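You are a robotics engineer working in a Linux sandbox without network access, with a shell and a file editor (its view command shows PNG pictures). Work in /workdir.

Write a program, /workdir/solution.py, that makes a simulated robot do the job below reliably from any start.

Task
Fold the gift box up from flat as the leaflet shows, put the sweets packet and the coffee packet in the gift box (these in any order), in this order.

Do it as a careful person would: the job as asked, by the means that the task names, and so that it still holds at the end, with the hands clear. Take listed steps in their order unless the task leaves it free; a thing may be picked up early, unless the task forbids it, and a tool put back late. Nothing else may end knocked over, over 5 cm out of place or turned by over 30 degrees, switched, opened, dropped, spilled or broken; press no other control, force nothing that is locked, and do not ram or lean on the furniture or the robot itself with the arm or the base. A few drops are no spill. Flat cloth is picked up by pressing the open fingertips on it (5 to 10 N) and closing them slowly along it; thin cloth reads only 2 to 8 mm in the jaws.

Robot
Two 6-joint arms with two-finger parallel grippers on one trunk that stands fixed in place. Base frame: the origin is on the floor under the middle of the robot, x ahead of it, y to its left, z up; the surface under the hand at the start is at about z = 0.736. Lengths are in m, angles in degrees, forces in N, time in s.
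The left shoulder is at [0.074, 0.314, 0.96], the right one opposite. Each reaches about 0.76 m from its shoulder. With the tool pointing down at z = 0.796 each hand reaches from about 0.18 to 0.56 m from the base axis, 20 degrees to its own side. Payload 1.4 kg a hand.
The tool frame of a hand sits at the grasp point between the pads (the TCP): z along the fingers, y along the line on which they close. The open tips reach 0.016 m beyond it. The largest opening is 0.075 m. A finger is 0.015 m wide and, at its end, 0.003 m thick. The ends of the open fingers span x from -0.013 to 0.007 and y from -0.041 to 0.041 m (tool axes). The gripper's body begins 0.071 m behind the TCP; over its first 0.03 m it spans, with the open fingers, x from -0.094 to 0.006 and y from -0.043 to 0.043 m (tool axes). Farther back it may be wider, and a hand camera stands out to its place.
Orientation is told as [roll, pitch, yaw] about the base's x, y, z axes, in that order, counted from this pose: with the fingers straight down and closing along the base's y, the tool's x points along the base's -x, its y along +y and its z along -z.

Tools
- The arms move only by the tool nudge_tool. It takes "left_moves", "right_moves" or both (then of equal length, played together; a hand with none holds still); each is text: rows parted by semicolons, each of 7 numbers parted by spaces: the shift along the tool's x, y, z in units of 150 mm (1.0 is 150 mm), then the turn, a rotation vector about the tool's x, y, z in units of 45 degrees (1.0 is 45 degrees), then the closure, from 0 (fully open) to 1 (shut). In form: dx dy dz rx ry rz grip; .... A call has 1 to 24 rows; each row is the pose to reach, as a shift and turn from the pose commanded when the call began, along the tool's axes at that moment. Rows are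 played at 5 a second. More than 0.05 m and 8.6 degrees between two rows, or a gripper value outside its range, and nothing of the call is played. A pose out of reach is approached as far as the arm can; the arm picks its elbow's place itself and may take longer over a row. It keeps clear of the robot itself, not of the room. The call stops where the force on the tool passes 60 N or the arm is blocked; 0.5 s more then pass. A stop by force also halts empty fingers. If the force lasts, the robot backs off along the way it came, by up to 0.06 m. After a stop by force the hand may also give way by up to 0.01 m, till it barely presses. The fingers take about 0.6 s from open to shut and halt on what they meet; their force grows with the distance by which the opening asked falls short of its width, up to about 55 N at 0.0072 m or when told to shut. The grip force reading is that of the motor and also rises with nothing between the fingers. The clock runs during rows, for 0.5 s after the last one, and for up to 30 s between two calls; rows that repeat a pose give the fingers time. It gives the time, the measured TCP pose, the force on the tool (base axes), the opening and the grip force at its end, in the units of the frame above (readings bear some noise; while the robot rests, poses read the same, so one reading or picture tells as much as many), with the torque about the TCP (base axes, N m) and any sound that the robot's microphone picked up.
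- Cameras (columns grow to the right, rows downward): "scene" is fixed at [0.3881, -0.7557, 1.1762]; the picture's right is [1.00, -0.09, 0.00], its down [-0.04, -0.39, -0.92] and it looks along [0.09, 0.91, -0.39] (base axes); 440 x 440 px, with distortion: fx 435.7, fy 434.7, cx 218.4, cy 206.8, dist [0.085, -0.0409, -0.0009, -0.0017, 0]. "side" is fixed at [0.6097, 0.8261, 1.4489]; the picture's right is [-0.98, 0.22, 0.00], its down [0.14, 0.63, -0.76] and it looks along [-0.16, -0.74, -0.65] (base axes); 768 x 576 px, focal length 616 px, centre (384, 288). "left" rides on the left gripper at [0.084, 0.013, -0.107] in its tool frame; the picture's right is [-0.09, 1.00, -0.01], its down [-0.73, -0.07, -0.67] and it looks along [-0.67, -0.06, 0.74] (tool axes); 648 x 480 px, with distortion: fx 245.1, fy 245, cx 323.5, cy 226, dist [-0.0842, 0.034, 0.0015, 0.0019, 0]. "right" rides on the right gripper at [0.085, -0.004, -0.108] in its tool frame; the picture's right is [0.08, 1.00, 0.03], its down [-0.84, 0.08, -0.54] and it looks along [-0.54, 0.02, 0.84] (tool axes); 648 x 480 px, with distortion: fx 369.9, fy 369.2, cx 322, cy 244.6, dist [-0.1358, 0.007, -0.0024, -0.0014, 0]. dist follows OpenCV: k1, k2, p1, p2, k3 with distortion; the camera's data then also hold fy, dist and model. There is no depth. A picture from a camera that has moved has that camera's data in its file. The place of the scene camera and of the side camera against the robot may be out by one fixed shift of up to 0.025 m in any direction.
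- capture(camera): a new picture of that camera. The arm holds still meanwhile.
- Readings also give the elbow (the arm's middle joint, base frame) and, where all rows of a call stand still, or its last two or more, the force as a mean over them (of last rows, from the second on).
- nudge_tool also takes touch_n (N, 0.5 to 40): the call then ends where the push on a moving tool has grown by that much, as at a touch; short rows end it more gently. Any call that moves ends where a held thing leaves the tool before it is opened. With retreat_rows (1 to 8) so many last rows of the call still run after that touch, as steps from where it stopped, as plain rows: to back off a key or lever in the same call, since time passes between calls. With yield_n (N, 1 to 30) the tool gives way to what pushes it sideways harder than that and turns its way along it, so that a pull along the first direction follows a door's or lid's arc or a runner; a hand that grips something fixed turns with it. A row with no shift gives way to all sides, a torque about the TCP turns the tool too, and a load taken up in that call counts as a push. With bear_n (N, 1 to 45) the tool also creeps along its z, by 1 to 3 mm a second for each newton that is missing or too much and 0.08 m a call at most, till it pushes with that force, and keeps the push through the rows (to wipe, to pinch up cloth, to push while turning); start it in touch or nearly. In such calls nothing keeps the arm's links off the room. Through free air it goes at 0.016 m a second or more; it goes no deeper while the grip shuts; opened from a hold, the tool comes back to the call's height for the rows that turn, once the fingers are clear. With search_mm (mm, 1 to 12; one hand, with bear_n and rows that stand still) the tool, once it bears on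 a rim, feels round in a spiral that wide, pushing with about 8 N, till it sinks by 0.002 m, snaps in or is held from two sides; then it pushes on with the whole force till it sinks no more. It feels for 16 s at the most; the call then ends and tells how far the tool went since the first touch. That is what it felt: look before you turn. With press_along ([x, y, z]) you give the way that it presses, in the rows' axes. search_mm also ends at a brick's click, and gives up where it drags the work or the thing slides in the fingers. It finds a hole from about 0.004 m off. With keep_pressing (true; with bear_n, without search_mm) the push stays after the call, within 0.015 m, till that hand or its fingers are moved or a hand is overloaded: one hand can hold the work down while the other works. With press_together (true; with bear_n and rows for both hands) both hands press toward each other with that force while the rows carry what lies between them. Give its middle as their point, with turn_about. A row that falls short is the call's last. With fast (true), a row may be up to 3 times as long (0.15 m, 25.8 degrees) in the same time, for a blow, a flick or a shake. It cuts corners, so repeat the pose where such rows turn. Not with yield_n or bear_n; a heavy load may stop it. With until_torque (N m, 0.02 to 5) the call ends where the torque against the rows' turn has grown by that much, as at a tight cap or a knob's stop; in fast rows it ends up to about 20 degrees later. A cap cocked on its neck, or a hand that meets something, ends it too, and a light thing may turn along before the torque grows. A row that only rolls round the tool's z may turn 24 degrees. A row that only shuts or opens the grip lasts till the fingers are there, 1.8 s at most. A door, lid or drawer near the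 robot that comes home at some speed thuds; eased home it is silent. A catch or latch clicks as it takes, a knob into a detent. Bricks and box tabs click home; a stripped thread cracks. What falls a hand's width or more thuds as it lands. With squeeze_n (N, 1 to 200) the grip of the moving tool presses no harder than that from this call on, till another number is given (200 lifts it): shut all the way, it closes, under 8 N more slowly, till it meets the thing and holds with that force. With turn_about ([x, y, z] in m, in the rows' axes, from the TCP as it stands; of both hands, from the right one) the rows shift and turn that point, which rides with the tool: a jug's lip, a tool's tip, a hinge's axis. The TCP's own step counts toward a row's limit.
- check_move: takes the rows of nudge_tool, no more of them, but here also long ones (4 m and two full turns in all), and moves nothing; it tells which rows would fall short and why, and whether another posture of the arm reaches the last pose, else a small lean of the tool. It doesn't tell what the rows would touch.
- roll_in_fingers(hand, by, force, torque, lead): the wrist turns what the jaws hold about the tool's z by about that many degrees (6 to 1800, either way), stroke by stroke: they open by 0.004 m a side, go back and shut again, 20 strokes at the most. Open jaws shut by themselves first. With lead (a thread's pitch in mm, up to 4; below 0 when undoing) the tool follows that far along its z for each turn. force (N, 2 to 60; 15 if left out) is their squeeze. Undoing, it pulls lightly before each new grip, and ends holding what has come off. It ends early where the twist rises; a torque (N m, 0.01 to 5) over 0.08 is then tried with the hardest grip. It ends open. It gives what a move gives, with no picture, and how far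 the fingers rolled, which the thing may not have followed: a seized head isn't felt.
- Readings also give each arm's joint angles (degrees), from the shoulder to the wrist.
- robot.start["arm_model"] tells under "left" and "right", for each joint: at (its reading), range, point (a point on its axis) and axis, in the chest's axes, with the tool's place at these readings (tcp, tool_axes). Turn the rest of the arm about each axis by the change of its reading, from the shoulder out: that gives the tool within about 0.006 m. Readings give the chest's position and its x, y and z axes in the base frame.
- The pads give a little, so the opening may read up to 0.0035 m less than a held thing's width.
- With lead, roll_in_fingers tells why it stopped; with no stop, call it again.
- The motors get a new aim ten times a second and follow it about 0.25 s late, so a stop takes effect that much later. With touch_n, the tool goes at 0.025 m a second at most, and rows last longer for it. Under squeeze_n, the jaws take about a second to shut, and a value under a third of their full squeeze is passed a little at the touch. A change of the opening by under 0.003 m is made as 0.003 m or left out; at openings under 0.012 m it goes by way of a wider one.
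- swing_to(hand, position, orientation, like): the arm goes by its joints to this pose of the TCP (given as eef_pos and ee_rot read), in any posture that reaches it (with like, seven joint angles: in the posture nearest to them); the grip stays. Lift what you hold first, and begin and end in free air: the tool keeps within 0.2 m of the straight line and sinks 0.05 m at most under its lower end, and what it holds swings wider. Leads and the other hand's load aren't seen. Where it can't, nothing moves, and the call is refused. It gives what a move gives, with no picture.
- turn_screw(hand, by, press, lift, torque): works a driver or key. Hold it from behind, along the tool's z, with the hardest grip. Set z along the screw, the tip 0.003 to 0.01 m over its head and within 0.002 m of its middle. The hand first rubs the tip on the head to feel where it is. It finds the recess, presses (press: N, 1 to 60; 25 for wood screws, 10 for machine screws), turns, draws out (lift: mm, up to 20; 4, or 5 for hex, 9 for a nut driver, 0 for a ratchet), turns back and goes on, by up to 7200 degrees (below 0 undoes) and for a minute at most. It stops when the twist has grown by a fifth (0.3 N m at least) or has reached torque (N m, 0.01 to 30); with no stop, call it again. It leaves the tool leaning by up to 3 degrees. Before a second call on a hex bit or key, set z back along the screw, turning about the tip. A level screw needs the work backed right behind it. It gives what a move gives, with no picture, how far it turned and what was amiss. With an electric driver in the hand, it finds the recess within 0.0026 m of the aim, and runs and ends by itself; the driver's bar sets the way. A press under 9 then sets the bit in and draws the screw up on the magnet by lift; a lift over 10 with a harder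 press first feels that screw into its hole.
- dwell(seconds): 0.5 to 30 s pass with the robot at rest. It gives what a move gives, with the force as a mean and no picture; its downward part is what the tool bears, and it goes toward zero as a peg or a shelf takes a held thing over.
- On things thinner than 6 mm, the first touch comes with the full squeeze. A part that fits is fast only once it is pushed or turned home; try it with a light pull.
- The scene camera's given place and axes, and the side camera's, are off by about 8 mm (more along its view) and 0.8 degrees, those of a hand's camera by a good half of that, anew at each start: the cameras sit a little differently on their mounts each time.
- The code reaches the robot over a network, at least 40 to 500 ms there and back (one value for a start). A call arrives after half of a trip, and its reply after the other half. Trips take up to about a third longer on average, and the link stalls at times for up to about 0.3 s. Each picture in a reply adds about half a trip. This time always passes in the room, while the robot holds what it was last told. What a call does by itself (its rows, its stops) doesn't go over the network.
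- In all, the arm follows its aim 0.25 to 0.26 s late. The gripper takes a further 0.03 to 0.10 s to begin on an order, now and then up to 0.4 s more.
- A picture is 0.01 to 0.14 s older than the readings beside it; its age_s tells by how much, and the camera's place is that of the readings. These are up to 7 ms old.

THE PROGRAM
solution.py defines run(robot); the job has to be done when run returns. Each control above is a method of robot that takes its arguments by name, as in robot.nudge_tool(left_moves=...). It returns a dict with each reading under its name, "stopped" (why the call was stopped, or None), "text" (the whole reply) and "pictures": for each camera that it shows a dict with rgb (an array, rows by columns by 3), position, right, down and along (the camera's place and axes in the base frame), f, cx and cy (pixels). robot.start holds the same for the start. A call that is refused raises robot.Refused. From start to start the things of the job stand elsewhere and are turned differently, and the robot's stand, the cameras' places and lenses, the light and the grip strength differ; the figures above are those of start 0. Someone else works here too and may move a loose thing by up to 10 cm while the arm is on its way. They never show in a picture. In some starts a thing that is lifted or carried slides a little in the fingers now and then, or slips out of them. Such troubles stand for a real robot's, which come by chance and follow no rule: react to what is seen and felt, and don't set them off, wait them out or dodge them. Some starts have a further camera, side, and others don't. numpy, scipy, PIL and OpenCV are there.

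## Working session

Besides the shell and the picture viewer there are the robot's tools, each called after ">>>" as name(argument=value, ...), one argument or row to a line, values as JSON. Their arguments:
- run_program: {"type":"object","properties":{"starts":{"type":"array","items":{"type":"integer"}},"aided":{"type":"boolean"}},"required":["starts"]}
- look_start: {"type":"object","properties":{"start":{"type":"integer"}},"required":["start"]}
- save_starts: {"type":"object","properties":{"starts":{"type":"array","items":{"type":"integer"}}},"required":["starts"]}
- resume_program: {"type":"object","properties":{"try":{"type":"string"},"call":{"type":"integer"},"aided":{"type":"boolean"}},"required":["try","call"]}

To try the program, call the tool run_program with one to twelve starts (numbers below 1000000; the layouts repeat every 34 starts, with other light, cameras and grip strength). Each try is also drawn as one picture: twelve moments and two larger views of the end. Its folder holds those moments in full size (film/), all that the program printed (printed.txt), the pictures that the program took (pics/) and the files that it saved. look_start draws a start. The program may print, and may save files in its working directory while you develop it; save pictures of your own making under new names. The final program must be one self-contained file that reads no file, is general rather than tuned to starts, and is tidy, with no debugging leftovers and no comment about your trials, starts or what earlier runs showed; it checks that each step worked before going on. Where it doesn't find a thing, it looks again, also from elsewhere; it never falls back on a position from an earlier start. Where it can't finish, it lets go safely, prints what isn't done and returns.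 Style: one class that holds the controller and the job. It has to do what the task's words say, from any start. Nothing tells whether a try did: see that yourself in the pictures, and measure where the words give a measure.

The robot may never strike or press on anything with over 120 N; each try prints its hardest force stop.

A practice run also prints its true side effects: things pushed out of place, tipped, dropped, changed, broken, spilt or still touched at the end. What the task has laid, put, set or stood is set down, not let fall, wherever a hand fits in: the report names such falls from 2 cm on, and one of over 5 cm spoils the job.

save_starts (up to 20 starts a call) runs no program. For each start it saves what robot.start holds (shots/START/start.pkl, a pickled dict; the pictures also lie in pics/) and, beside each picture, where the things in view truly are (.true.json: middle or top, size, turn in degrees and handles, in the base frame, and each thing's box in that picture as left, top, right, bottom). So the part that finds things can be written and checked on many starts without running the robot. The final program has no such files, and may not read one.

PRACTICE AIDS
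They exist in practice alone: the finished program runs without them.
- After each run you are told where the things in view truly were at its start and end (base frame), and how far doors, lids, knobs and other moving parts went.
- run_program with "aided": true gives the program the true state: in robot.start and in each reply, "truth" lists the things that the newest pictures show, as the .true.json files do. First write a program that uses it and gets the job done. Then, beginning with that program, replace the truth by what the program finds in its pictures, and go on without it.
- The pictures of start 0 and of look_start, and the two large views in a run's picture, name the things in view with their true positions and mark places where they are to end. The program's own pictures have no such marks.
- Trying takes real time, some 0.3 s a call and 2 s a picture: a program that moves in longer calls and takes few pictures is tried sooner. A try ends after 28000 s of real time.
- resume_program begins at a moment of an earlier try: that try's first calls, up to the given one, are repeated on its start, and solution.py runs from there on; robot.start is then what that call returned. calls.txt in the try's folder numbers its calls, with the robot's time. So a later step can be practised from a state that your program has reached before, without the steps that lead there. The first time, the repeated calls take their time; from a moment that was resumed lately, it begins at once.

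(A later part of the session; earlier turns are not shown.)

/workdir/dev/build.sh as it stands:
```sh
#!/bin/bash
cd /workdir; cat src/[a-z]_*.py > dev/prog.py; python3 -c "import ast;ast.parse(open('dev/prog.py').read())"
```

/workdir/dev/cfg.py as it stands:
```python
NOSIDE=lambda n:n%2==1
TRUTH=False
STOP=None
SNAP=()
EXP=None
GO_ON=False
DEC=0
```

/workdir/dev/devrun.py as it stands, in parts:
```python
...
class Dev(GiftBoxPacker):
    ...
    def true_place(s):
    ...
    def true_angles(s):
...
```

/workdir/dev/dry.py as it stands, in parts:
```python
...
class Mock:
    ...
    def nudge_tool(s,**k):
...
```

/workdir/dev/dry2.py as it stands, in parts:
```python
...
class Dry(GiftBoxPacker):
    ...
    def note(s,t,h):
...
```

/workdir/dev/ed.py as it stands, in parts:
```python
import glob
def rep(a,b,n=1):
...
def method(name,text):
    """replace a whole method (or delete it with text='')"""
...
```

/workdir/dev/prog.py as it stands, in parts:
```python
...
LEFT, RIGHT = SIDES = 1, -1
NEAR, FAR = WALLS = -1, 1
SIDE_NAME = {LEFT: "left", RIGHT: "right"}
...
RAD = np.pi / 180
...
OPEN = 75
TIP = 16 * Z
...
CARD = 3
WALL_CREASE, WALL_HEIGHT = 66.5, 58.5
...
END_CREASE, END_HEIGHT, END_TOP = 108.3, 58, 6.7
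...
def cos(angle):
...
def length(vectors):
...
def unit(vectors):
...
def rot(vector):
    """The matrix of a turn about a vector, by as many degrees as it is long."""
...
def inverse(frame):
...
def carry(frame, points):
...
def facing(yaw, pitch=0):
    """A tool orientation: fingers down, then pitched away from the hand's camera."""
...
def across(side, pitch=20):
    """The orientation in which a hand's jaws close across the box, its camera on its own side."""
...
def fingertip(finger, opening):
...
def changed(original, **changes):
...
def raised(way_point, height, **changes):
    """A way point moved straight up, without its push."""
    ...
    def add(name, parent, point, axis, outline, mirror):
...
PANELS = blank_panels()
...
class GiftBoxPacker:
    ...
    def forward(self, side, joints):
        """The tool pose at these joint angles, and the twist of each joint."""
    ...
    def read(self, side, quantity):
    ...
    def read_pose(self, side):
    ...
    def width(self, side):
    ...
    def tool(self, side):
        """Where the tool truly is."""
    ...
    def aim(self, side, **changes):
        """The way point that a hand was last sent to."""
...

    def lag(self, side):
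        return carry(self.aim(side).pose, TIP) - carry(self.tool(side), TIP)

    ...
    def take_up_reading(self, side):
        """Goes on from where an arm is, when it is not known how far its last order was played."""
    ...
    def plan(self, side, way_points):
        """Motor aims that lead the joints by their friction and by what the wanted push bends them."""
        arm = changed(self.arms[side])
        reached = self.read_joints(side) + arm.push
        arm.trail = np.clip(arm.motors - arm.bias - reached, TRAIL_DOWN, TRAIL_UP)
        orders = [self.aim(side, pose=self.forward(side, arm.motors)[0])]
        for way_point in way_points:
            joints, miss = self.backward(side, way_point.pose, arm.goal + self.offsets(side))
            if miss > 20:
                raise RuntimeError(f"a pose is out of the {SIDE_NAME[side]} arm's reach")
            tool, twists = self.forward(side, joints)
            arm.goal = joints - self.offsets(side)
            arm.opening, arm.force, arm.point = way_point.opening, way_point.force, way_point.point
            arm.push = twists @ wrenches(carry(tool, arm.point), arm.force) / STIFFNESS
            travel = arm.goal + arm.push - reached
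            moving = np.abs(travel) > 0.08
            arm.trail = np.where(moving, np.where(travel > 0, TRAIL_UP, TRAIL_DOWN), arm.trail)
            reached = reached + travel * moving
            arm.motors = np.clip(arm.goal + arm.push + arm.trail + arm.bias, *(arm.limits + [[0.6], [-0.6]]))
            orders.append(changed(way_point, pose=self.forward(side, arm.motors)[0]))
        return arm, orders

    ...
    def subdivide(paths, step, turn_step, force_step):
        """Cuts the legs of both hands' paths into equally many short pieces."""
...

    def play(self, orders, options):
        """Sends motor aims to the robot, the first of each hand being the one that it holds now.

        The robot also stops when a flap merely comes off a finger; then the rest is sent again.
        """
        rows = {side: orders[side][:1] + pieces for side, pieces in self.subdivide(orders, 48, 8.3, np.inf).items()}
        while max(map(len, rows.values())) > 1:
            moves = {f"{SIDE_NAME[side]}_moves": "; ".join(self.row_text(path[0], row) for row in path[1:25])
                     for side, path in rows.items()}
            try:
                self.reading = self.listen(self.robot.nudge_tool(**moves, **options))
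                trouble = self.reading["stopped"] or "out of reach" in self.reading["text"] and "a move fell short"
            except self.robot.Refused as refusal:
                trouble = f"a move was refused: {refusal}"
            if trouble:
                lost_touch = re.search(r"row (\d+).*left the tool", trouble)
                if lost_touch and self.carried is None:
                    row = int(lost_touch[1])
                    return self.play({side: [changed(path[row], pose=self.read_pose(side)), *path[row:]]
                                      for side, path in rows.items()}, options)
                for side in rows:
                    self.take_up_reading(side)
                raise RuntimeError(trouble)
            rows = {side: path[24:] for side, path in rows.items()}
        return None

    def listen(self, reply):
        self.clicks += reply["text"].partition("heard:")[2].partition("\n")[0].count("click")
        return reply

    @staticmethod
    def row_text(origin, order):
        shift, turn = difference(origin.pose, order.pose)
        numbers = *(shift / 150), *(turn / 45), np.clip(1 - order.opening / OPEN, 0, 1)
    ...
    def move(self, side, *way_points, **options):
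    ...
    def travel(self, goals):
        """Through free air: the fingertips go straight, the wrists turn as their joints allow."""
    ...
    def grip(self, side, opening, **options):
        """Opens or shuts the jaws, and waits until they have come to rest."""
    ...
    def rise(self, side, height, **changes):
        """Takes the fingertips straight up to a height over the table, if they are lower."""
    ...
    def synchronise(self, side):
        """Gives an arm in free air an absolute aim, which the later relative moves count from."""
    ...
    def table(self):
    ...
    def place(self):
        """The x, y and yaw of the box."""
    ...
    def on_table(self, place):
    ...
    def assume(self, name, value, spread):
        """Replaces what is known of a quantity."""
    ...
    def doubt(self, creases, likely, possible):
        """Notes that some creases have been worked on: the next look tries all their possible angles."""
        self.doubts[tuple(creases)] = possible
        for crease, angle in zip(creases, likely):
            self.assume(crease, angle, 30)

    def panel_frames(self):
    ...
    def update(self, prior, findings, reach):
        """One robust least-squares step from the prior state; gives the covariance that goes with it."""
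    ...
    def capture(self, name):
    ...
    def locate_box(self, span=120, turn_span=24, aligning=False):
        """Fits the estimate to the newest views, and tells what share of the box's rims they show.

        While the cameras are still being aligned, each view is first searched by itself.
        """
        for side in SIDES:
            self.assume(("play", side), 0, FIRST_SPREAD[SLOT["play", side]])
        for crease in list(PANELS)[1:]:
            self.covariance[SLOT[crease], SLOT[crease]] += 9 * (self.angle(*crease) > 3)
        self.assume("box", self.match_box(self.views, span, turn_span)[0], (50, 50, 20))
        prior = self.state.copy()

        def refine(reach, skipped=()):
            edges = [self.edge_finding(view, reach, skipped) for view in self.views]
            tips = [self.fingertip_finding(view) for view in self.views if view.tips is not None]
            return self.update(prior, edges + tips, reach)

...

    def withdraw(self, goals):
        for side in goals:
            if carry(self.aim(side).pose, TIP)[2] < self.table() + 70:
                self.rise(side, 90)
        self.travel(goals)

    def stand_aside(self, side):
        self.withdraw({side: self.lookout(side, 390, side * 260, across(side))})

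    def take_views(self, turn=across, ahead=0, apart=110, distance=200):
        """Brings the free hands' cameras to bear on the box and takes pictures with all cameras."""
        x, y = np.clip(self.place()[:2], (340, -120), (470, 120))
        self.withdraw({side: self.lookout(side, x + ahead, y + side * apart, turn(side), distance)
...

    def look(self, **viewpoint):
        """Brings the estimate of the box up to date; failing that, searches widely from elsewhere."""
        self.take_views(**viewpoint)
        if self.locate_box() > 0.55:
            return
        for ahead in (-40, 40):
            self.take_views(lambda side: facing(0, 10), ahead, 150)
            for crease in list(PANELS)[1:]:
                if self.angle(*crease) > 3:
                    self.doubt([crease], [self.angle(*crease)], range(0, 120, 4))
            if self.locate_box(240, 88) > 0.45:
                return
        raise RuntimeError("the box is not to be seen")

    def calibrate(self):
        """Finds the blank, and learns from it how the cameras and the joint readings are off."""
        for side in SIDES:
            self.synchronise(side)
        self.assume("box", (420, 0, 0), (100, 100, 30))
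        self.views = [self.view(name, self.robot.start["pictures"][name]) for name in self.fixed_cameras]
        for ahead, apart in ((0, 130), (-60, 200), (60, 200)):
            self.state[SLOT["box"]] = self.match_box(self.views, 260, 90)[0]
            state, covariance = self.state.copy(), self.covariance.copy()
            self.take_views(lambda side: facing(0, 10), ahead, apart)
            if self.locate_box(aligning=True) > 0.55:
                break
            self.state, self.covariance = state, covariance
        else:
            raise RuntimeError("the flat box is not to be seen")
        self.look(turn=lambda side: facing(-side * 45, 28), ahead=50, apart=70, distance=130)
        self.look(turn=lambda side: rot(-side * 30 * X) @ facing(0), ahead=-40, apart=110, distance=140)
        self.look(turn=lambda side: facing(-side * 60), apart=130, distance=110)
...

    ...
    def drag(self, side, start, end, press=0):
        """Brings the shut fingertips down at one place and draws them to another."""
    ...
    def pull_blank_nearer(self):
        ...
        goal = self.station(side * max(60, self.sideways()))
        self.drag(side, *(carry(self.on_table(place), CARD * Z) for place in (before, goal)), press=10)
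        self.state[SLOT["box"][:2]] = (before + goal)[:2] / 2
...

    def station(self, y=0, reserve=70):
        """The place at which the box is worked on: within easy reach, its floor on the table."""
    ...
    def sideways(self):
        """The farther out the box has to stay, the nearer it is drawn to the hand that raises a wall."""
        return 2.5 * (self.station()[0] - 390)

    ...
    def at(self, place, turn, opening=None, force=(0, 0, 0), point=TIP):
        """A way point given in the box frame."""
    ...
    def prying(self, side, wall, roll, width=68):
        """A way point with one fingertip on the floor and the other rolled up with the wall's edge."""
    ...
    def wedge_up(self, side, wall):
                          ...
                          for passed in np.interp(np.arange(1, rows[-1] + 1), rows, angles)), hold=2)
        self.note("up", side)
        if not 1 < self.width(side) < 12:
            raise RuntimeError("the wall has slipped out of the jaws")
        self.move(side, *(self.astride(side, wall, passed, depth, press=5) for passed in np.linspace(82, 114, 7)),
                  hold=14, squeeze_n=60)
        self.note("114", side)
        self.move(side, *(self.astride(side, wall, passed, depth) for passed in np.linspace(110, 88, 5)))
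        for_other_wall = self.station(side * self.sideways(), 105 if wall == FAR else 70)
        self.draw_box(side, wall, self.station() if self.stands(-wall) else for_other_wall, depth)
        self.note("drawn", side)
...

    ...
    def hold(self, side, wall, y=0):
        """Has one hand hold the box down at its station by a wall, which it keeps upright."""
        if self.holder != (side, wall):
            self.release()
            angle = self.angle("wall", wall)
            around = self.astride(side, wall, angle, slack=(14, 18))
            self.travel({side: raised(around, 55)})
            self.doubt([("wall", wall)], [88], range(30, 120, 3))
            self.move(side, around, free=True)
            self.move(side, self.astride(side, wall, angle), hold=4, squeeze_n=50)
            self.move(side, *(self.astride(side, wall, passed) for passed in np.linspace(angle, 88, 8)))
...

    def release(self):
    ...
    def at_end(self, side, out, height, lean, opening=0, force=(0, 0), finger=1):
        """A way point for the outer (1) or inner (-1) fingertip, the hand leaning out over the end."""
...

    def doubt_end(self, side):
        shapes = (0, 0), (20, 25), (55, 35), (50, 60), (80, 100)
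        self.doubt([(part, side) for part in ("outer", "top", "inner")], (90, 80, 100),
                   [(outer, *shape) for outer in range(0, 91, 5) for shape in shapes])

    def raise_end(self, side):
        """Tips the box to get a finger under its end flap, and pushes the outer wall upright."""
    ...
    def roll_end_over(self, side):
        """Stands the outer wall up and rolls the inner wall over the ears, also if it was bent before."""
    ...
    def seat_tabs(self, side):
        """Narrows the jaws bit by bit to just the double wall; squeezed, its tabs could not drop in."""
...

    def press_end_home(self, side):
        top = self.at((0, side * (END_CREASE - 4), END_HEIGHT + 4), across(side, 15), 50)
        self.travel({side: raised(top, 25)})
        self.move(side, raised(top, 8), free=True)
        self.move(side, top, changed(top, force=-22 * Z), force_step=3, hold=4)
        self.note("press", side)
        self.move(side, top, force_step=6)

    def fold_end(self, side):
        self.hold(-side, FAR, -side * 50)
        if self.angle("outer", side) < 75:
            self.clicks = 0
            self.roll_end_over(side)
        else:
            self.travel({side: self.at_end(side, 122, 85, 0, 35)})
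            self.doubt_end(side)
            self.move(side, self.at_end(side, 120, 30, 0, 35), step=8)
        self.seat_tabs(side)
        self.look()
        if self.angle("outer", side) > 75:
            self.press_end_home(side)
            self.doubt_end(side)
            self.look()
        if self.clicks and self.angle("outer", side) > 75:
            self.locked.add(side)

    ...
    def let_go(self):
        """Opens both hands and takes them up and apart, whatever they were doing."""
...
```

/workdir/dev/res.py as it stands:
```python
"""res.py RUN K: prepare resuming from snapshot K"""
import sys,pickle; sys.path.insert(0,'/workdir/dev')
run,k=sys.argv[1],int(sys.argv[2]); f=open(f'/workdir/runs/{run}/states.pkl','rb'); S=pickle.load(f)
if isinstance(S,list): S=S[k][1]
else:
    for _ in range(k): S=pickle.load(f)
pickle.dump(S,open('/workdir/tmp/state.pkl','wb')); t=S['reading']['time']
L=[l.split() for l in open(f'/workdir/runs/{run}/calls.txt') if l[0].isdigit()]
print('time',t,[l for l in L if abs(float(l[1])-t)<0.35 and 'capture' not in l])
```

```bash
cd /workdir && python3 - <<'E'
import sys; sys.path.insert(0,'dev')
from ed import *
method('play','''
    def play(self, orders, options):
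        """Sends motor aims to the robot, the first of each hand being the one that it holds now."""
        rows = {side: orders[side][:1] + pieces for side, pieces in self.subdivide(orders, 48, 8.3, np.inf).items()}
        while max(map(len, rows.values())) > 1:
            moves = {f"{SIDE_NAME[side]}_moves": "; ".join(self.row_text(path[0], row) for row in path[1:25])
                     for side, path in rows.items()}
            try:
                self.reading = self.listen(self.robot.nudge_tool(**moves, **options))
                trouble = "would meet" in self.reading["text"] and "the robot is in its own way"
            except self.robot.Refused as refusal:
                trouble = f"a move was refused: {refusal}"
            if trouble:
                for side in rows:
                    self.take_up_reading(side)
                raise RuntimeError(trouble)
            if self.reading["stopped"]:
                self.handle_stop(rows)
                break
            rows = {side: path[24:] for side, path in rows.items()}

    def handle_stop(self, rows):
        """A stop takes both arms' aims back. If a flap has merely come off a finger, they are sent again."""
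        lost_touch = re.search(r"row (\\d+).*left the tool", self.reading["stopped"])
        if not lost_touch or self.carried is not None:
            for side in SIDES:
                self.take_up_reading(side)
                self.arms[side].motors = self.arms[side].goal
            raise RuntimeError(self.reading["stopped"])
        rest = {side: [self.last_order(side)] for side in SIDES}
        rest.update({side: path[min(int(lost_touch[1]), len(path) - 1):] for side, path in rows.items()})
        self.play({side: [changed(path[0], pose=self.read_pose(side)), *path] for side, path in rest.items()}, {})
''')
rep('''        orders = [self.aim(side, pose=self.forward(side, arm.motors)[0])]''','''        orders = [self.last_order(side)]''')
rep('''    def lag(self, side):''','''    def last_order(self, side):
        return self.aim(side, pose=self.forward(side, self.arms[side].motors)[0])

    def lag(self, side):''')
method('withdraw','''
    def withdraw(self, goals):
        """Takes the hands up and to places in free air, and mends aims that have gone astray."""
        for side in goals:
            if carry(self.aim(side).pose, TIP)[2] < self.table() + 70:
                self.rise(side, 90)
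        self.travel(goals)
        for side, goal in goals.items():
            if length(self.lag(side)) > 13:
                self.synchronise(side)
                self.move(side, goal, hold=1)
''')
method('look','''
    def look(self, **viewpoint):
        """Brings the estimate of the box up to date; failing that, searches widely from elsewhere."""
        self.take_views(**viewpoint)
        if self.fit_box(0.68):
            return
        for ahead, enough in () if self.holder else ((-40, 0.62), (40, 0.5)):
            self.take_views(lambda side: facing(0, 10), ahead, 150)
            if self.fit_box(enough, 240, 88):
                return
            for crease in set(list(PANELS)[1:]) - set(sum(self.doubts, ())):
                if self.angle(*crease) > 3:
                    self.doubt([crease], [self.angle(*crease)], range(0, 120, 4))
        raise RuntimeError("the box is not to be seen")

    def fit_box(self, enough, *search, **options):
        """Fits the estimate to the newest views, and takes that back if too few rims bear it out."""
        before = self.state.copy(), self.covariance.copy(), self.doubts
        if self.locate_box(*search, **options) > enough:
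            return True
        self.state, self.covariance, self.doubts = before
        return False
''')
rep('''            state, covariance = self.state.copy(), self.covariance.copy()
            self.take_views(lambda side: facing(0, 10), ahead, apart)
            if self.locate_box(aligning=True) > 0.55:
                break
            self.state, self.covariance = state, covariance
''','''            self.take_views(lambda side: facing(0, 10), ahead, apart)
            if self.fit_box(0.55, aligning=True):
                break
''')
rep('''        self.doubts[tuple(creases)] = possible
        for crease, angle in zip(creases, likely):
            self.assume(crease, angle, 30)
''','''        if not self.is_locked(creases[0]):
            self.doubts[tuple(creases)] = possible
            for crease, angle in zip(creases, likely):
                self.assume(crease, angle, 30)

    def is_locked(self, crease):
        """The tabs of an end hold its own creases, and those of the long walls."""
        return bool(self.locked) if crease[0] == "wall" else crease[-1] in self.locked

    def note_locked(self, side):
        self.locked.add(side)
        self.doubts = {creases: angles for creases, angles in self.doubts.items() if not self.is_locked(creases[0])}
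        for crease in filter(self.is_locked, list(PANELS)[1:]):
            self.assume(crease, {"top": 83, "inner": 96}.get(crease[0], 89), 1)
''')
rep("+= 9 * (self.angle(*crease) > 3)","+= 9 * (self.angle(*crease) > 3 and not self.is_locked(crease))")
method('doubt_end','''
    def doubt_end(self, side):
        shapes = (0, 0), (20, 25), (55, 10), (55, 35), (50, 60)
        self.doubt([(part, side) for part in ("outer", "top", "inner")], (90, 75, 103),
                   [(outer, *shape) for outer in range(0, 71, 5) for shape in shapes] + [(85, 75, 103), (90, 75, 103)])
''')
method('press_end_home','''
    def press_end_home(self, side):
        """Presses on the inner edge of a rolled end's top, which drives its tabs right in."""
        top = self.at((0, side * (END_CREASE - 9), END_HEIGHT + 4), across(side, 15 if self.holder else 2), 50)
        self.withdraw({side: raised(top, 25)})
        self.move(side, raised(top, 8), free=True)
        self.move(side, top, changed(top, force=-20 * Z), force_step=3, hold=4)
        self.note("press", side)
        self.move(side, top, force_step=6)
''')
method('fold_end','''
    def fold_end(self, side):
        self.hold(-side, FAR, -side * 50)
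        self.clicks = 0
        if self.angle("outer", side) < 75:
            self.roll_end_over(side)
        else:
            self.press_end_home(side)
            self.withdraw({side: self.at_end(side, 122, 85, 0, 35)})
            self.doubt_end(side)
            self.move(side, self.at_end(side, 120, 30, 0, 35), step=8)
        self.seat_tabs(side)
        if self.clicks:
            self.note_locked(side)
        self.look()
''')
rep('''        self.release()

    def pack_packets''','''        self.release()
        for side in SIDES:
            self.press_end_home(side)
            self.stand_aside(side)
        self.look()

    def pack_packets''')
rep("return 2.5 * (self.station()[0] - 390)","return 50 + 1.7 * (self.station()[0] - 390)")
rep('''        self.drag(side, *(carry(self.on_table(place), CARD * Z) for place in (before, goal)), press=10)''',
'''        start, end = (carry(self.on_table(place), CARD * Z) for place in (before, goal))
        self.drag(side, start, end + 30 * unit(end - start), press=10)''')
rep('''        self.note("up", side)
        if not 1 < self.width(side) < 12:
            raise RuntimeError("the wall has slipped out of the jaws")
''','''        self.note("up", side)
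''')
rep('''        self.note("114", side)
''','''        self.note("114", side)
        if not 1 < self.width(side) < 8:
            raise RuntimeError("the wall has slipped out of the jaws")
''')
E
cat > dev/exp.py <<'E'
from prog import *
def land(s,side,wall,tilt,gap=6):
    edge = WALL_CREASE + WALL_HEIGHT * cos(s.angle("wall", wall))
    landing = rot(wall * tilt * Y) @ across(side, 0)
    over = s.at((wall * (edge + gap), side * 45, 10), landing, OPEN, point=fingertip(side * wall, OPEN))
    s.travel({side: raised(over, 60)}); s.move(side, over, step=10, free=True); roll(s,'over',side,wall)
    s.move(side, s.at((wall * (edge + gap - OPEN / 2), side * 45, CARD / 2), landing, force=-28 * Z), step=6, force_step=6); roll(s,'landed',side,wall)
def roll(s,tag,side,wall):
    T=inverse(s.on_table(s.place()))@s.tool(side); w=s.width(side)
    s.note(tag+f" tilt{-wall*np.arcsin(T[0,2])/RAD:.1f} out{carry(T,fingertip(side*wall,w))[::2].round(1)} in{carry(T,fingertip(-side*wall,w))[::2].round(1)} g{s.read(side,'grasp_force')}",side)
def e2(s):
    side,wall=RIGHT,NEAR; s.stand_aside(LEFT)
    land(s,side,wall,2.5); s.robot.capture(camera='right')
    s.move(side, s.aim(side, opening=45), hold=0, squeeze_n=12); roll(s,'sq',side,wall); s.robot.capture(camera='right')
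    w=s.width(side)
    for r in (-1,1,3,6,12,20,28):
        s.move(side,s.prying(side,wall,r,s.width(side)),turn_step=2); roll(s,f'r{r}',side,wall)
        if r in(1,6): s.robot.capture(camera='right')
        if s.width(side)<50: break
E
sed -i "s/EXP=None/EXP='e2'/" dev/cfg.py; dev/build.sh; python3 dev/res.py 048_start19 8
```

```text
time 137.8 [['90', '137.8', 's', 'nudge_tool']]
```

>>> resume_program(
  try="048_start19",
  call=90,
  aided=true,
)

```text
start 19: the program ran to its end; ended at 156 s after 15 calls; force stops 0; side effects: giftbox is still touched; picture: runs/049_start19/film.png
truly, at the start (base frame, m): gift box middle [0.496, -0.136, 0.738], turned 57.0 degrees; sweets packet middle [0.616, 0.179, 0.751], turned -137.0 degrees; gift box inside top [0.493, -0.133, 0.74], turned 57.0 degrees; coffee packet middle [0.678, -0.342, 0.753], turned 69.0 degrees; gift box left back ear middle [0.344, -0.196, 0.738], turned to 0.0 degrees (shut 90.0, open 0.0); gift box left inner wall middle [0.385, -0.304, 0.738], turned to 0.0 degrees (shut 90.0, open 0.0); gift box left wall top middle [0.403, -0.278, 0.738], turned to 0.0 degrees (shut 90.0, open 0.0); gift box left outer wall middle [0.421, -0.25, 0.738], turned to 0.0 degrees (shut 90.0, open 0.0); gift box left front ear middle [0.501, -0.3, 0.738], turned to 0.0 degrees (shut 90.0, open 0.0); gift box back wall middle [0.417, -0.083, 0.738], turned to 0.0 degrees (shut 90.0, open 0.0); gift box front wall middle [0.576, -0.188, 0.738], turned to 0.0 degrees (shut 90.0, open 0.0); gift box right back ear middle [0.492, 0.029, 0.738], turned to 0.0 degrees (shut 90.0, open 0.0)
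truly, at the end (base frame, m): gift box middle [0.472, -0.115, 0.738], turned 47.0 degrees; sweets packet middle [0.49, 0.378, 0.751], turned 179.0 degrees; gift box inside top [0.47, -0.113, 0.74], turned 47.0 degrees; coffee packet middle [0.483, -0.379, 0.753], turned 0.0 degrees; gift box back wall middle [0.403, -0.05, 0.738], turned to 0.0 degrees (shut 90.0, open 0.0); gift box left back ear middle [0.312, -0.149, 0.738], turned to 0.0 degrees (shut 90.0, open 0.0); gift box left outer wall middle [0.378, -0.215, 0.738], turned to 0.0 degrees (shut 90.0, open 0.0); gift box left wall top middle [0.356, -0.239, 0.738], turned to 0.0 degrees (shut 90.0, open 0.0); gift box left inner wall middle [0.334, -0.262, 0.738], turned to 0.0 degrees (shut 90.0, open 0.0); gift box right back ear middle [0.496, 0.047, 0.738], turned to 0.0 degrees (shut 90.0, open 0.0); gift box front wall middle [0.542, -0.181, 0.738], turned to 0.0 degrees (shut 90.0, open 0.0); gift box left front ear middle [0.449, -0.278, 0.738], turned to 0.0 degrees (shut 90.0, open 0.0); gift box right outer wall middle [0.567, -0.015, 0.738], turned to 0.0 degrees (shut 90.0, open 0.0); gift box right wall top middle [0.589, 0.008, 0.738], turned to 0.0 degrees (shut 90.0, open 0.0); gift box right front ear middle [0.633, -0.082, 0.738], turned to 0.0 degrees (shut 90.0, open 0.0); gift box right inner wall middle [0.611, 0.031, 0.738], turned to -0.0 degrees (shut 90.0, open 0.0)
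truly, parts that move: gift box left back ear turns from 90 (shut) to 0 (open) degrees: 0 at the start, 0 to 0 on the way, 0 at the end; gift box left inner wall turns from 90 (shut) to 0 (open) degrees: 0 at the start, 0 to 0 on the way, 0 at the end; gift box left wall top turns from 90 (shut) to 0 (open) degrees: 0 at the start, 0 to 0 on the way, 0 at the end; gift box left outer wall turns from 90 (shut) to 0 (open) degrees: 0 at the start, 0 to 0 on the way, 0 at the end; gift box left front ear turns from 90 (shut) to 0 (open) degrees: 0 at the start, 0 to 0 on the way, 0 at the end; gift box back wall turns from 90 (shut) to 0 (open) degrees: 0 at the start, 0 to 13.1 on the way, 0 at the end; gift box front wall turns from 90 (shut) to 0 (open) degrees: 0 at the start, 0 to 0 on the way, 0 at the end; gift box right back ear turns from 90 (shut) to 0 (open) degrees: 0 at the start, 0 to 0 on the way, 0 at the end
```

```bash
cd /workdir && python3 dev/sum.py 049 19 -1 99 | cut -c1-170; python3 - <<'E'
import cv2,glob,numpy as np
f=sorted(glob.glob('/workdir/runs/049_start19/pics/*_right.png'))[-4:]
I=[cv2.resize(cv2.imread(x)[190:350,190:450],None,fx=2,fy=2,interpolation=cv2.INTER_CUBIC) for x in f]
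cv2.imwrite('/workdir/tmp/m.png',np.vstack([np.hstack(I[:2]),np.hstack(I[2:4])]))
E
```

```text
resumed 137.8 137.8
cams ['scene']
  0[over tilt2.6 out[-129.9    9.7] in[-55.   13.1] g0.0] m[0,0,0] W[0,0] |r [-130,-44,10] lag[-2,0,0] F[0,0,3] w75
  1[landed tilt1.5 out[-134.7   -3.1] in[-60.   -1.2] g0.0] m[0,0,0] |r [-97,-49,-2] lag[6,0,4] F[1,-3,29] w75
  2[sq tilt1.9 out[-128.4   -1.4] in[-66.1   0.7] g9.1] m[-2,1,0] |r [-97,-47,0] lag[4,-1,2] F[-4,-3,22] w62
  3[r-1 tilt-0.2 out[-127.4    1.5] in[-68.9   1.2] g9.0] m[-2,1,0] W[2,0] |r [-67,-48,1] lag[4,0,1] F[-4,-2,15] w58
  4[r1 tilt-1.3 out[-127.1    3. ] in[-68.6   1.7] g9.3] m[-2,1,0] W[3,0] |r [-69,-48,2] lag[3,1,1] F[-2,1,15] w58
  5[r3 tilt-3.0 out[-127.     3.9] in[-68.8   0.8] g8.6] m[-2,1,0] W[5,0] |r [-69,-48,1] lag[3,1,2] F[-3,-2,20] w58
  6[r6 tilt-5.8 out[-126.7    6.7] in[-68.8   0.7] g8.1] m[-2,1,0] W[8,0] |r [-69,-48,1] lag[3,2,2] F[-3,-1,20] w58
  7[r12 tilt-11.3 out[-125.3   12.4] in[-68.2   1. ] g7.4] m[-2,1,0] W[13,0] |r [-68,-48,1] lag[3,2,2] F[-5,-1,20] w58
  8[r20 tilt-19.1 out[-112.7   16.8] in[-69.3   1.7] g0.0] m[-3,2,0] W[0,0] |r [-63,-48,0] lag[-1,5,4] F[-4,0,21] w46
```

View /workdir/tmp/m.png

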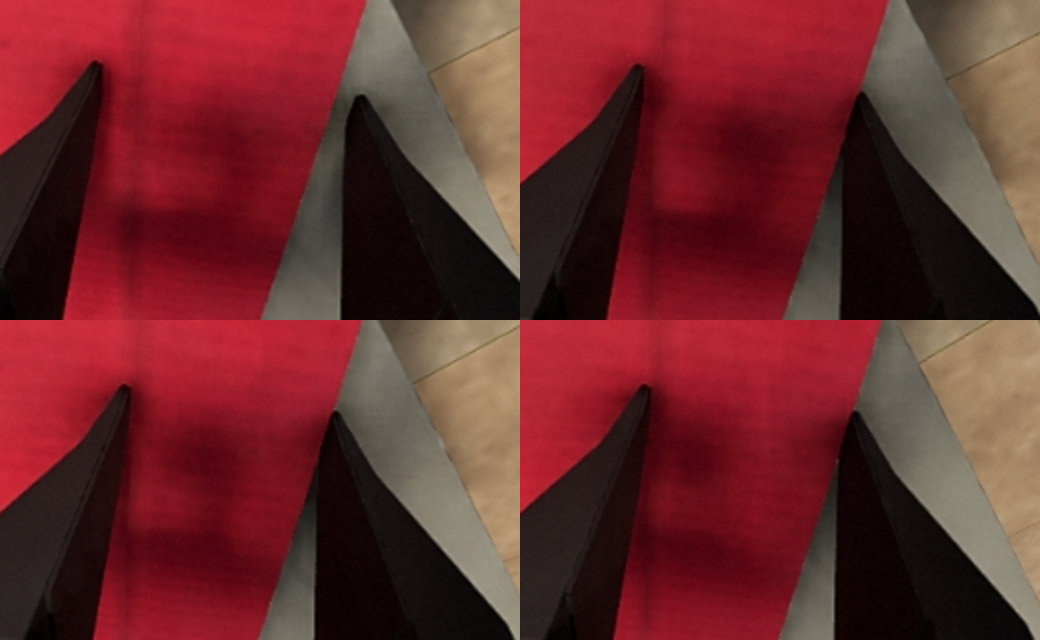

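```bash
cd /workdir && cat >> dev/exp.py <<'E'
def e3(s):
    side,wall=RIGHT,NEAR; s.stand_aside(LEFT)
    for sq in (17,24,34):
        land(s,side,wall,2.5,3)
        s.move(side, s.aim(side, opening=45), hold=0, squeeze_n=12); roll(s,f'sq{sq}',side,wall)
        s.move(side,s.prying(side,wall,4,s.width(side)),turn_step=1.5); roll(s,'r4',side,wall)
        for r in (14,22,28,34):
            s.move(side,s.prying(side,wall,r,s.width(side)),turn_step=3,squeeze_n=sq); roll(s,f'r{r}',side,wall)
            if s.width(side)<50: break
        s.move(side,s.prying(side,wall,8,s.width(side))); s.grip(side,OPEN); s.doubt([('wall',wall)],[8],range(0,40,2)); s.look(); s.stand_aside(LEFT)
E
sed -i "s/; roll(s,'over',side,wall)//" dev/exp.py; sed -i "s/EXP='e2'/EXP='e3'/" dev/cfg.py
```

```text
(no output)
```

>>> resume_program(
  try="048_start19",
  call=90,
  aided=true,
)

```text
start 19: the program ran to its end; ended at 204 s after 43 calls; force stops 0; side effects: none; picture: runs/050_start19/film.png
truly, at the start (base frame, m): gift box middle [0.496, -0.136, 0.738], turned 57.0 degrees; sweets packet middle [0.616, 0.179, 0.751], turned -137.0 degrees; gift box inside top [0.493, -0.133, 0.74], turned 57.0 degrees; coffee packet middle [0.678, -0.342, 0.753], turned 69.0 degrees; gift box left back ear middle [0.344, -0.196, 0.738], turned to 0.0 degrees (shut 90.0, open 0.0); gift box left inner wall middle [0.385, -0.304, 0.738], turned to 0.0 degrees (shut 90.0, open 0.0); gift box left wall top middle [0.403, -0.278, 0.738], turned to 0.0 degrees (shut 90.0, open 0.0); gift box left outer wall middle [0.421, -0.25, 0.738], turned to 0.0 degrees (shut 90.0, open 0.0); gift box left front ear middle [0.501, -0.3, 0.738], turned to 0.0 degrees (shut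 90.0, open 0.0); gift box back wall middle [0.417, -0.083, 0.738], turned to 0.0 degrees (shut 90.0, open 0.0); gift box front wall middle [0.576, -0.188, 0.738], turned to 0.0 degrees (shut 90.0, open 0.0); gift box right back ear middle [0.492, 0.029, 0.738], turned to 0.0 degrees (shut 90.0, open 0.0)
truly, at the end (base frame, m): gift box middle [0.471, -0.114, 0.738], turned 47.0 degrees; sweets packet middle [0.49, 0.378, 0.751], turned 179.0 degrees; gift box inside top [0.468, -0.111, 0.74], turned 47.0 degrees; coffee packet middle [0.483, -0.379, 0.753], turned 0.0 degrees; gift box left front ear middle [0.448, -0.276, 0.738], turned to 0.0 degrees (shut 90.0, open 0.0); gift box left outer wall middle [0.377, -0.214, 0.738], turned to 0.1 degrees (shut 90.0, open 0.0); gift box left wall top middle [0.355, -0.238, 0.738], turned to -0.0 degrees (shut 90.0, open 0.0); gift box left inner wall middle [0.333, -0.261, 0.738], turned to -0.0 degrees (shut 90.0, open 0.0); gift box front wall middle [0.541, -0.179, 0.738], turned to 0.0 degrees (shut 90.0, open 0.0); gift box left back ear middle [0.31, -0.147, 0.738], turned to 0.0 degrees (shut 90.0, open 0.0); gift box back wall middle [0.401, -0.048, 0.738], turned to 0.0 degrees (shut 90.0, open 0.0); gift box right front ear middle [0.632, -0.08, 0.738], turned to 0.0 degrees (shut 90.0, open 0.0); gift box right back ear middle [0.495, 0.049, 0.738], turned to 0.0 degrees (shut 90.0, open 0.0); gift box right outer wall middle [0.565, -0.013, 0.738], turned to 0.0 degrees (shut 90.0, open 0.0); gift box right wall top middle [0.587, 0.01, 0.738], turned to -0.0 degrees (shut 90.0, open 0.0); gift box right inner wall middle [0.609, 0.033, 0.738], turned to -0.0 degrees (shut 90.0, open 0.0)
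truly, parts that move: gift box left back ear turns from 90 (shut) to 0 (open) degrees: 0 at the start, 0 to 0 on the way, 0 at the end; gift box left inner wall turns from 90 (shut) to 0 (open) degrees: 0 at the start, 0 to 0 on the way, -0 at the end; gift box left wall top turns from 90 (shut) to 0 (open) degrees: 0 at the start, 0 to 0 on the way, -0 at the end; gift box left outer wall turns from 90 (shut) to 0 (open) degrees: 0 at the start, 0 to 0.2 on the way, 0.1 at the end; gift box left front ear turns from 90 (shut) to 0 (open) degrees: 0 at the start, 0 to 0 on the way, 0 at the end; gift box back wall turns from 90 (shut) to 0 (open) degrees: 0 at the start, 0 to 7.2 on the way, 0 at the end; gift box front wall turns from 90 (shut) to 0 (open) degrees: 0 at the start, 0 to 0 on the way, 0 at the end; gift box right back ear turns from 90 (shut) to 0 (open) degrees: 0 at the start, 0 to 0 on the way, 0 at the end
```

```bash
cd /workdir && python3 dev/sum.py 050 19 -1 99 | sed 's/ m\[[^]]*\]//; s/|r.* F/F/' | cut -c1-170
```

```text
resumed 137.8 137.8
cams ['scene']
  0[landed tilt1.4 out[-129.7   -4.2] in[-55.1  -2.5] g0.0] W[0,0] F[-2,-1,29] w75
  1[sq17 tilt2.0 out[-128.    -1.8] in[-61.8   0.5] g3.7] F[-2,-1,23] w66
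  2[r4 tilt-5.3 out[-118.     6.1] in[-70.8   1.8] g0.1] W[1,0] F[-1,-2,13] w47
  3[r14 tilt-12.3 out[-113.8   10.3] in[-70.7   0.9] g0.1] W[0,0] F[-3,-1,21] w44
look17 q0.92 [471,-115,-43] W[0,0] err[-2,1,0] z-0
  4[landed tilt1.4 out[-130.5   -5. ] in[-55.8  -3.2] g0.1] F[-1,0,30] w75
  5[sq24 tilt1.9 out[-126.1   -1.4] in[-61.3   0.7] g5.2] F[-2,0,20] w65
  6[r4 tilt-4.4 out[-125.8    6.2] in[-64.5   1.5] g9.7] W[7,0] F[-5,0,14] w62
  7[r14 tilt-13.2 out[-112.1   11.5] in[-68.3   1.2] g0.1] W[0,0] F[-3,-2,21] w45
look18 q0.91 [469,-114,-43] W[1,0] err[-4,1,0] z-0
  8[landed tilt1.4 out[-131.9   -5.2] in[-57.2  -3.5] g0.0] F[0,-3,30] w75
  9[sq34 tilt2.0 out[-127.3   -1.3] in[-63.8   0.8] g4.4] F[-2,-1,19] w64
  10[r4 tilt-5.4 out[-118.6    6.1] in[-72.    1.7] g0.3] F[-2,-2,14] w47
  11[r14 tilt-11.7 out[-114.5    9.9] in[-71.6   1. ] g0.2] F[-3,-1,21] w44
look19 q0.92 [468,-112,-43] W[1,0] err[-3,2,0] z-0
```

```bash
cd /workdir && cat > dev/exp.py <<'E'
from prog import *
def trial(s,side,wall,P=40,sq=12,pitch=0,tilt=2.0,gap=3,wait=4,yaw=0,w0=75,rolls=(6,13,20),ts=3):
    edge = WALL_CREASE + WALL_HEIGHT; R=lambda t:rot(wall*t*Y)@rot(yaw*Z)@across(side,pitch); cx=-6*np.sign(pitch)*X*-1
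    o=[f'P{P} sq{sq} pitch{pitch} tilt{tilt} yaw{yaw}:']
    def st(t):
        T=inverse(s.on_table(s.place()))@s.tool(side); w=s.width(side)
        o.append(f"{t} a{s.true_angles()['wall',wall]:.0f} t{-wall*np.arcsin(T[0,2])/RAD:.1f} w{w:.0f} g{s.read(side,'grasp_force'):.0f} F{s.read(side,'force')[2]:.0f};")
    over = s.at((wall * (edge + gap), side * 45, 10), R(tilt), w0, point=fingertip(side * wall, w0)+cx)
    s.withdraw({side: raised(over, 40)}); s.move(side, over, step=10, free=True)
    s.move(side, s.at((wall * (edge + gap - w0 / 2), side * 45, CARD / 2), R(tilt), force=-P * Z,point=TIP+cx), step=6, force_step=6)
    s.move(side, s.aim(side, opening=45), hold=wait, squeeze_n=sq); st('sq'); w=s.width(side)
    k=lambda r:s.at((wall*(edge+1-w),side*45,CARD),R(-r),force=-P*Z,point=fingertip(-side*wall,w)+cx)
    for r in rolls:
        s.move(side,k(r),turn_step=ts); st(f'r{r}')
        if s.width(side)<50: break
    s.move(side,k(4)); s.grip(side,OPEN); s.log(*o)
    s.state[:3]=s.true_place()+s.err
def e3(s):
    side,wall=RIGHT,NEAR; s.stand_aside(LEFT)
    for kw in (dict(P=26,sq=6),dict(sq=7),dict(sq=12),dict(sq=20),dict(pitch=15),dict(pitch=-15)):
        try: trial(s,side,wall,**kw)
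        except RuntimeError as e: s.log(kw,e); s.let_go()
E
```

```text
(no output)
```

>>> resume_program(
  try="048_start19",
  call=90,
  aided=true,
)

```text
start 19: the program ran to its end; ended at 237 s after 60 calls; force stops 0; side effects: giftbox is still touched; giftbox back is still touched; picture: runs/051_start19/film.png
truly, at the start (base frame, m): gift box middle [0.496, -0.136, 0.738], turned 57.0 degrees; sweets packet middle [0.616, 0.179, 0.751], turned -137.0 degrees; gift box inside top [0.493, -0.133, 0.74], turned 57.0 degrees; coffee packet middle [0.678, -0.342, 0.753], turned 69.0 degrees; gift box left back ear middle [0.344, -0.196, 0.738], turned to 0.0 degrees (shut 90.0, open 0.0); gift box left inner wall middle [0.385, -0.304, 0.738], turned to 0.0 degrees (shut 90.0, open 0.0); gift box left wall top middle [0.403, -0.278, 0.738], turned to 0.0 degrees (shut 90.0, open 0.0); gift box left outer wall middle [0.421, -0.25, 0.738], turned to 0.0 degrees (shut 90.0, open 0.0); gift box left front ear middle [0.501, -0.3, 0.738], turned to 0.0 degrees (shut 90.0, open 0.0); gift box back wall middle [0.417, -0.083, 0.738], turned to 0.0 degrees (shut 90.0, open 0.0); gift box front wall middle [0.576, -0.188, 0.738], turned to 0.0 degrees (shut 90.0, open 0.0); gift box right back ear middle [0.492, 0.029, 0.738], turned to 0.0 degrees (shut 90.0, open 0.0)
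truly, at the end (base frame, m): gift box middle [0.465, -0.113, 0.738], turned 47.0 degrees; sweets packet middle [0.49, 0.378, 0.751], turned 179.0 degrees; gift box inside top [0.462, -0.11, 0.74], turned 47.0 degrees; coffee packet middle [0.483, -0.379, 0.753], turned 0.0 degrees; gift box back wall middle [0.396, -0.048, 0.744], turned to 11.6 degrees (shut 90.0, open 0.0); gift box left back ear middle [0.305, -0.147, 0.744], turned to 0.0 degrees (shut 90.0, open 0.0); gift box left outer wall middle [0.371, -0.213, 0.738], turned to 0.0 degrees (shut 90.0, open 0.0); gift box left wall top middle [0.349, -0.236, 0.738], turned to -0.0 degrees (shut 90.0, open 0.0); gift box right back ear middle [0.489, 0.05, 0.744], turned to 0.0 degrees (shut 90.0, open 0.0); gift box left inner wall middle [0.327, -0.26, 0.738], turned to -0.0 degrees (shut 90.0, open 0.0); gift box front wall middle [0.535, -0.178, 0.738], turned to 0.0 degrees (shut 90.0, open 0.0); gift box right outer wall middle [0.559, -0.012, 0.738], turned to 0.1 degrees (shut 90.0, open 0.0); gift box left front ear middle [0.442, -0.275, 0.738], turned to 0.0 degrees (shut 90.0, open 0.0); gift box right wall top middle [0.582, 0.011, 0.738], turned to -0.0 degrees (shut 90.0, open 0.0); gift box right front ear middle [0.626, -0.079, 0.738], turned to 0.0 degrees (shut 90.0, open 0.0); gift box right inner wall middle [0.603, 0.034, 0.738], turned to -0.0 degrees (shut 90.0, open 0.0)
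truly, parts that move: gift box left back ear turns from 90 (shut) to 0 (open) degrees: 0 at the start, 0 to 0 on the way, 0 at the end; gift box left inner wall turns from 90 (shut) to 0 (open) degrees: 0 at the start, 0 to 0 on the way, -0 at the end; gift box left wall top turns from 90 (shut) to 0 (open) degrees: 0 at the start, 0 to 0 on the way, -0 at the end; gift box left outer wall turns from 90 (shut) to 0 (open) degrees: 0 at the start, 0 to 0 on the way, 0 at the end; gift box left front ear turns from 90 (shut) to 0 (open) degrees: 0 at the start, 0 to 0 on the way, 0 at the end; gift box back wall turns from 90 (shut) to 0 (open) degrees: 0 at the start, 0 to 32 on the way, 11.6 at the end; gift box front wall turns from 90 (shut) to 0 (open) degrees: 0 at the start, 0 to 0 on the way, 0 at the end; gift box right back ear turns from 90 (shut) to 0 (open) degrees: 0 at the start, 0 to 0 on the way, 0 at the end
```

```bash
cd /workdir && cat runs/051*/log.txt | cut -c1-220
```

```text
resumed 137.8 137.8
cams ['scene']
P26 sq6 pitch0 tilt2.0 yaw0: sq a-0 t1.8 w69 g4 F20; r6 a9 t-5.8 w69 g6 F25; r13 a0 t-12.9 w54 g0 F24; r20 a0 t-18.6 w44 g0 F24;
P40 sq7 pitch0 tilt2.0 yaw0: sq a-0 t1.4 w73 g9 F30; r6 a9 t-5.8 w73 g6 F34; r13 a0 t-12.7 w50 g0 F34; r20 a0 t-18.3 w44 g0 F32;
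P40 sq12 pitch0 tilt2.0 yaw0: sq a-0 t1.5 w71 g9 F29; r6 a9 t-6.0 w71 g7 F36; r13 a0 t-12.4 w68 g0 F34; r20 a0 t-18.3 w47 g0 F34;
P40 sq20 pitch0 tilt2.0 yaw0: sq a0 t1.4 w72 g16 F30; r6 a9 t-5.9 w72 g16 F36; r13 a17 t-12.4 w71 g17 F37; r20 a26 t-19.6 w70 g15 F34;
P40 sq12 pitch15 tilt2.0 yaw0: sq a6 t1.3 w68 g5 F30; r6 a14 t-5.9 w64 g8 F37; r13 a22 t-12.7 w62 g12 F37; r20 a29 t-19.0 w62 g9 F36;
P40 sq12 pitch-15 tilt2.0 yaw0: sq a11 t1.6 w59 g9 F28; r6 a18 t-5.8 w56 g10 F32; r13 a25 t-12.4 w56 g9 F32; r20 a32 t-18.7 w55 g8 F32;
```

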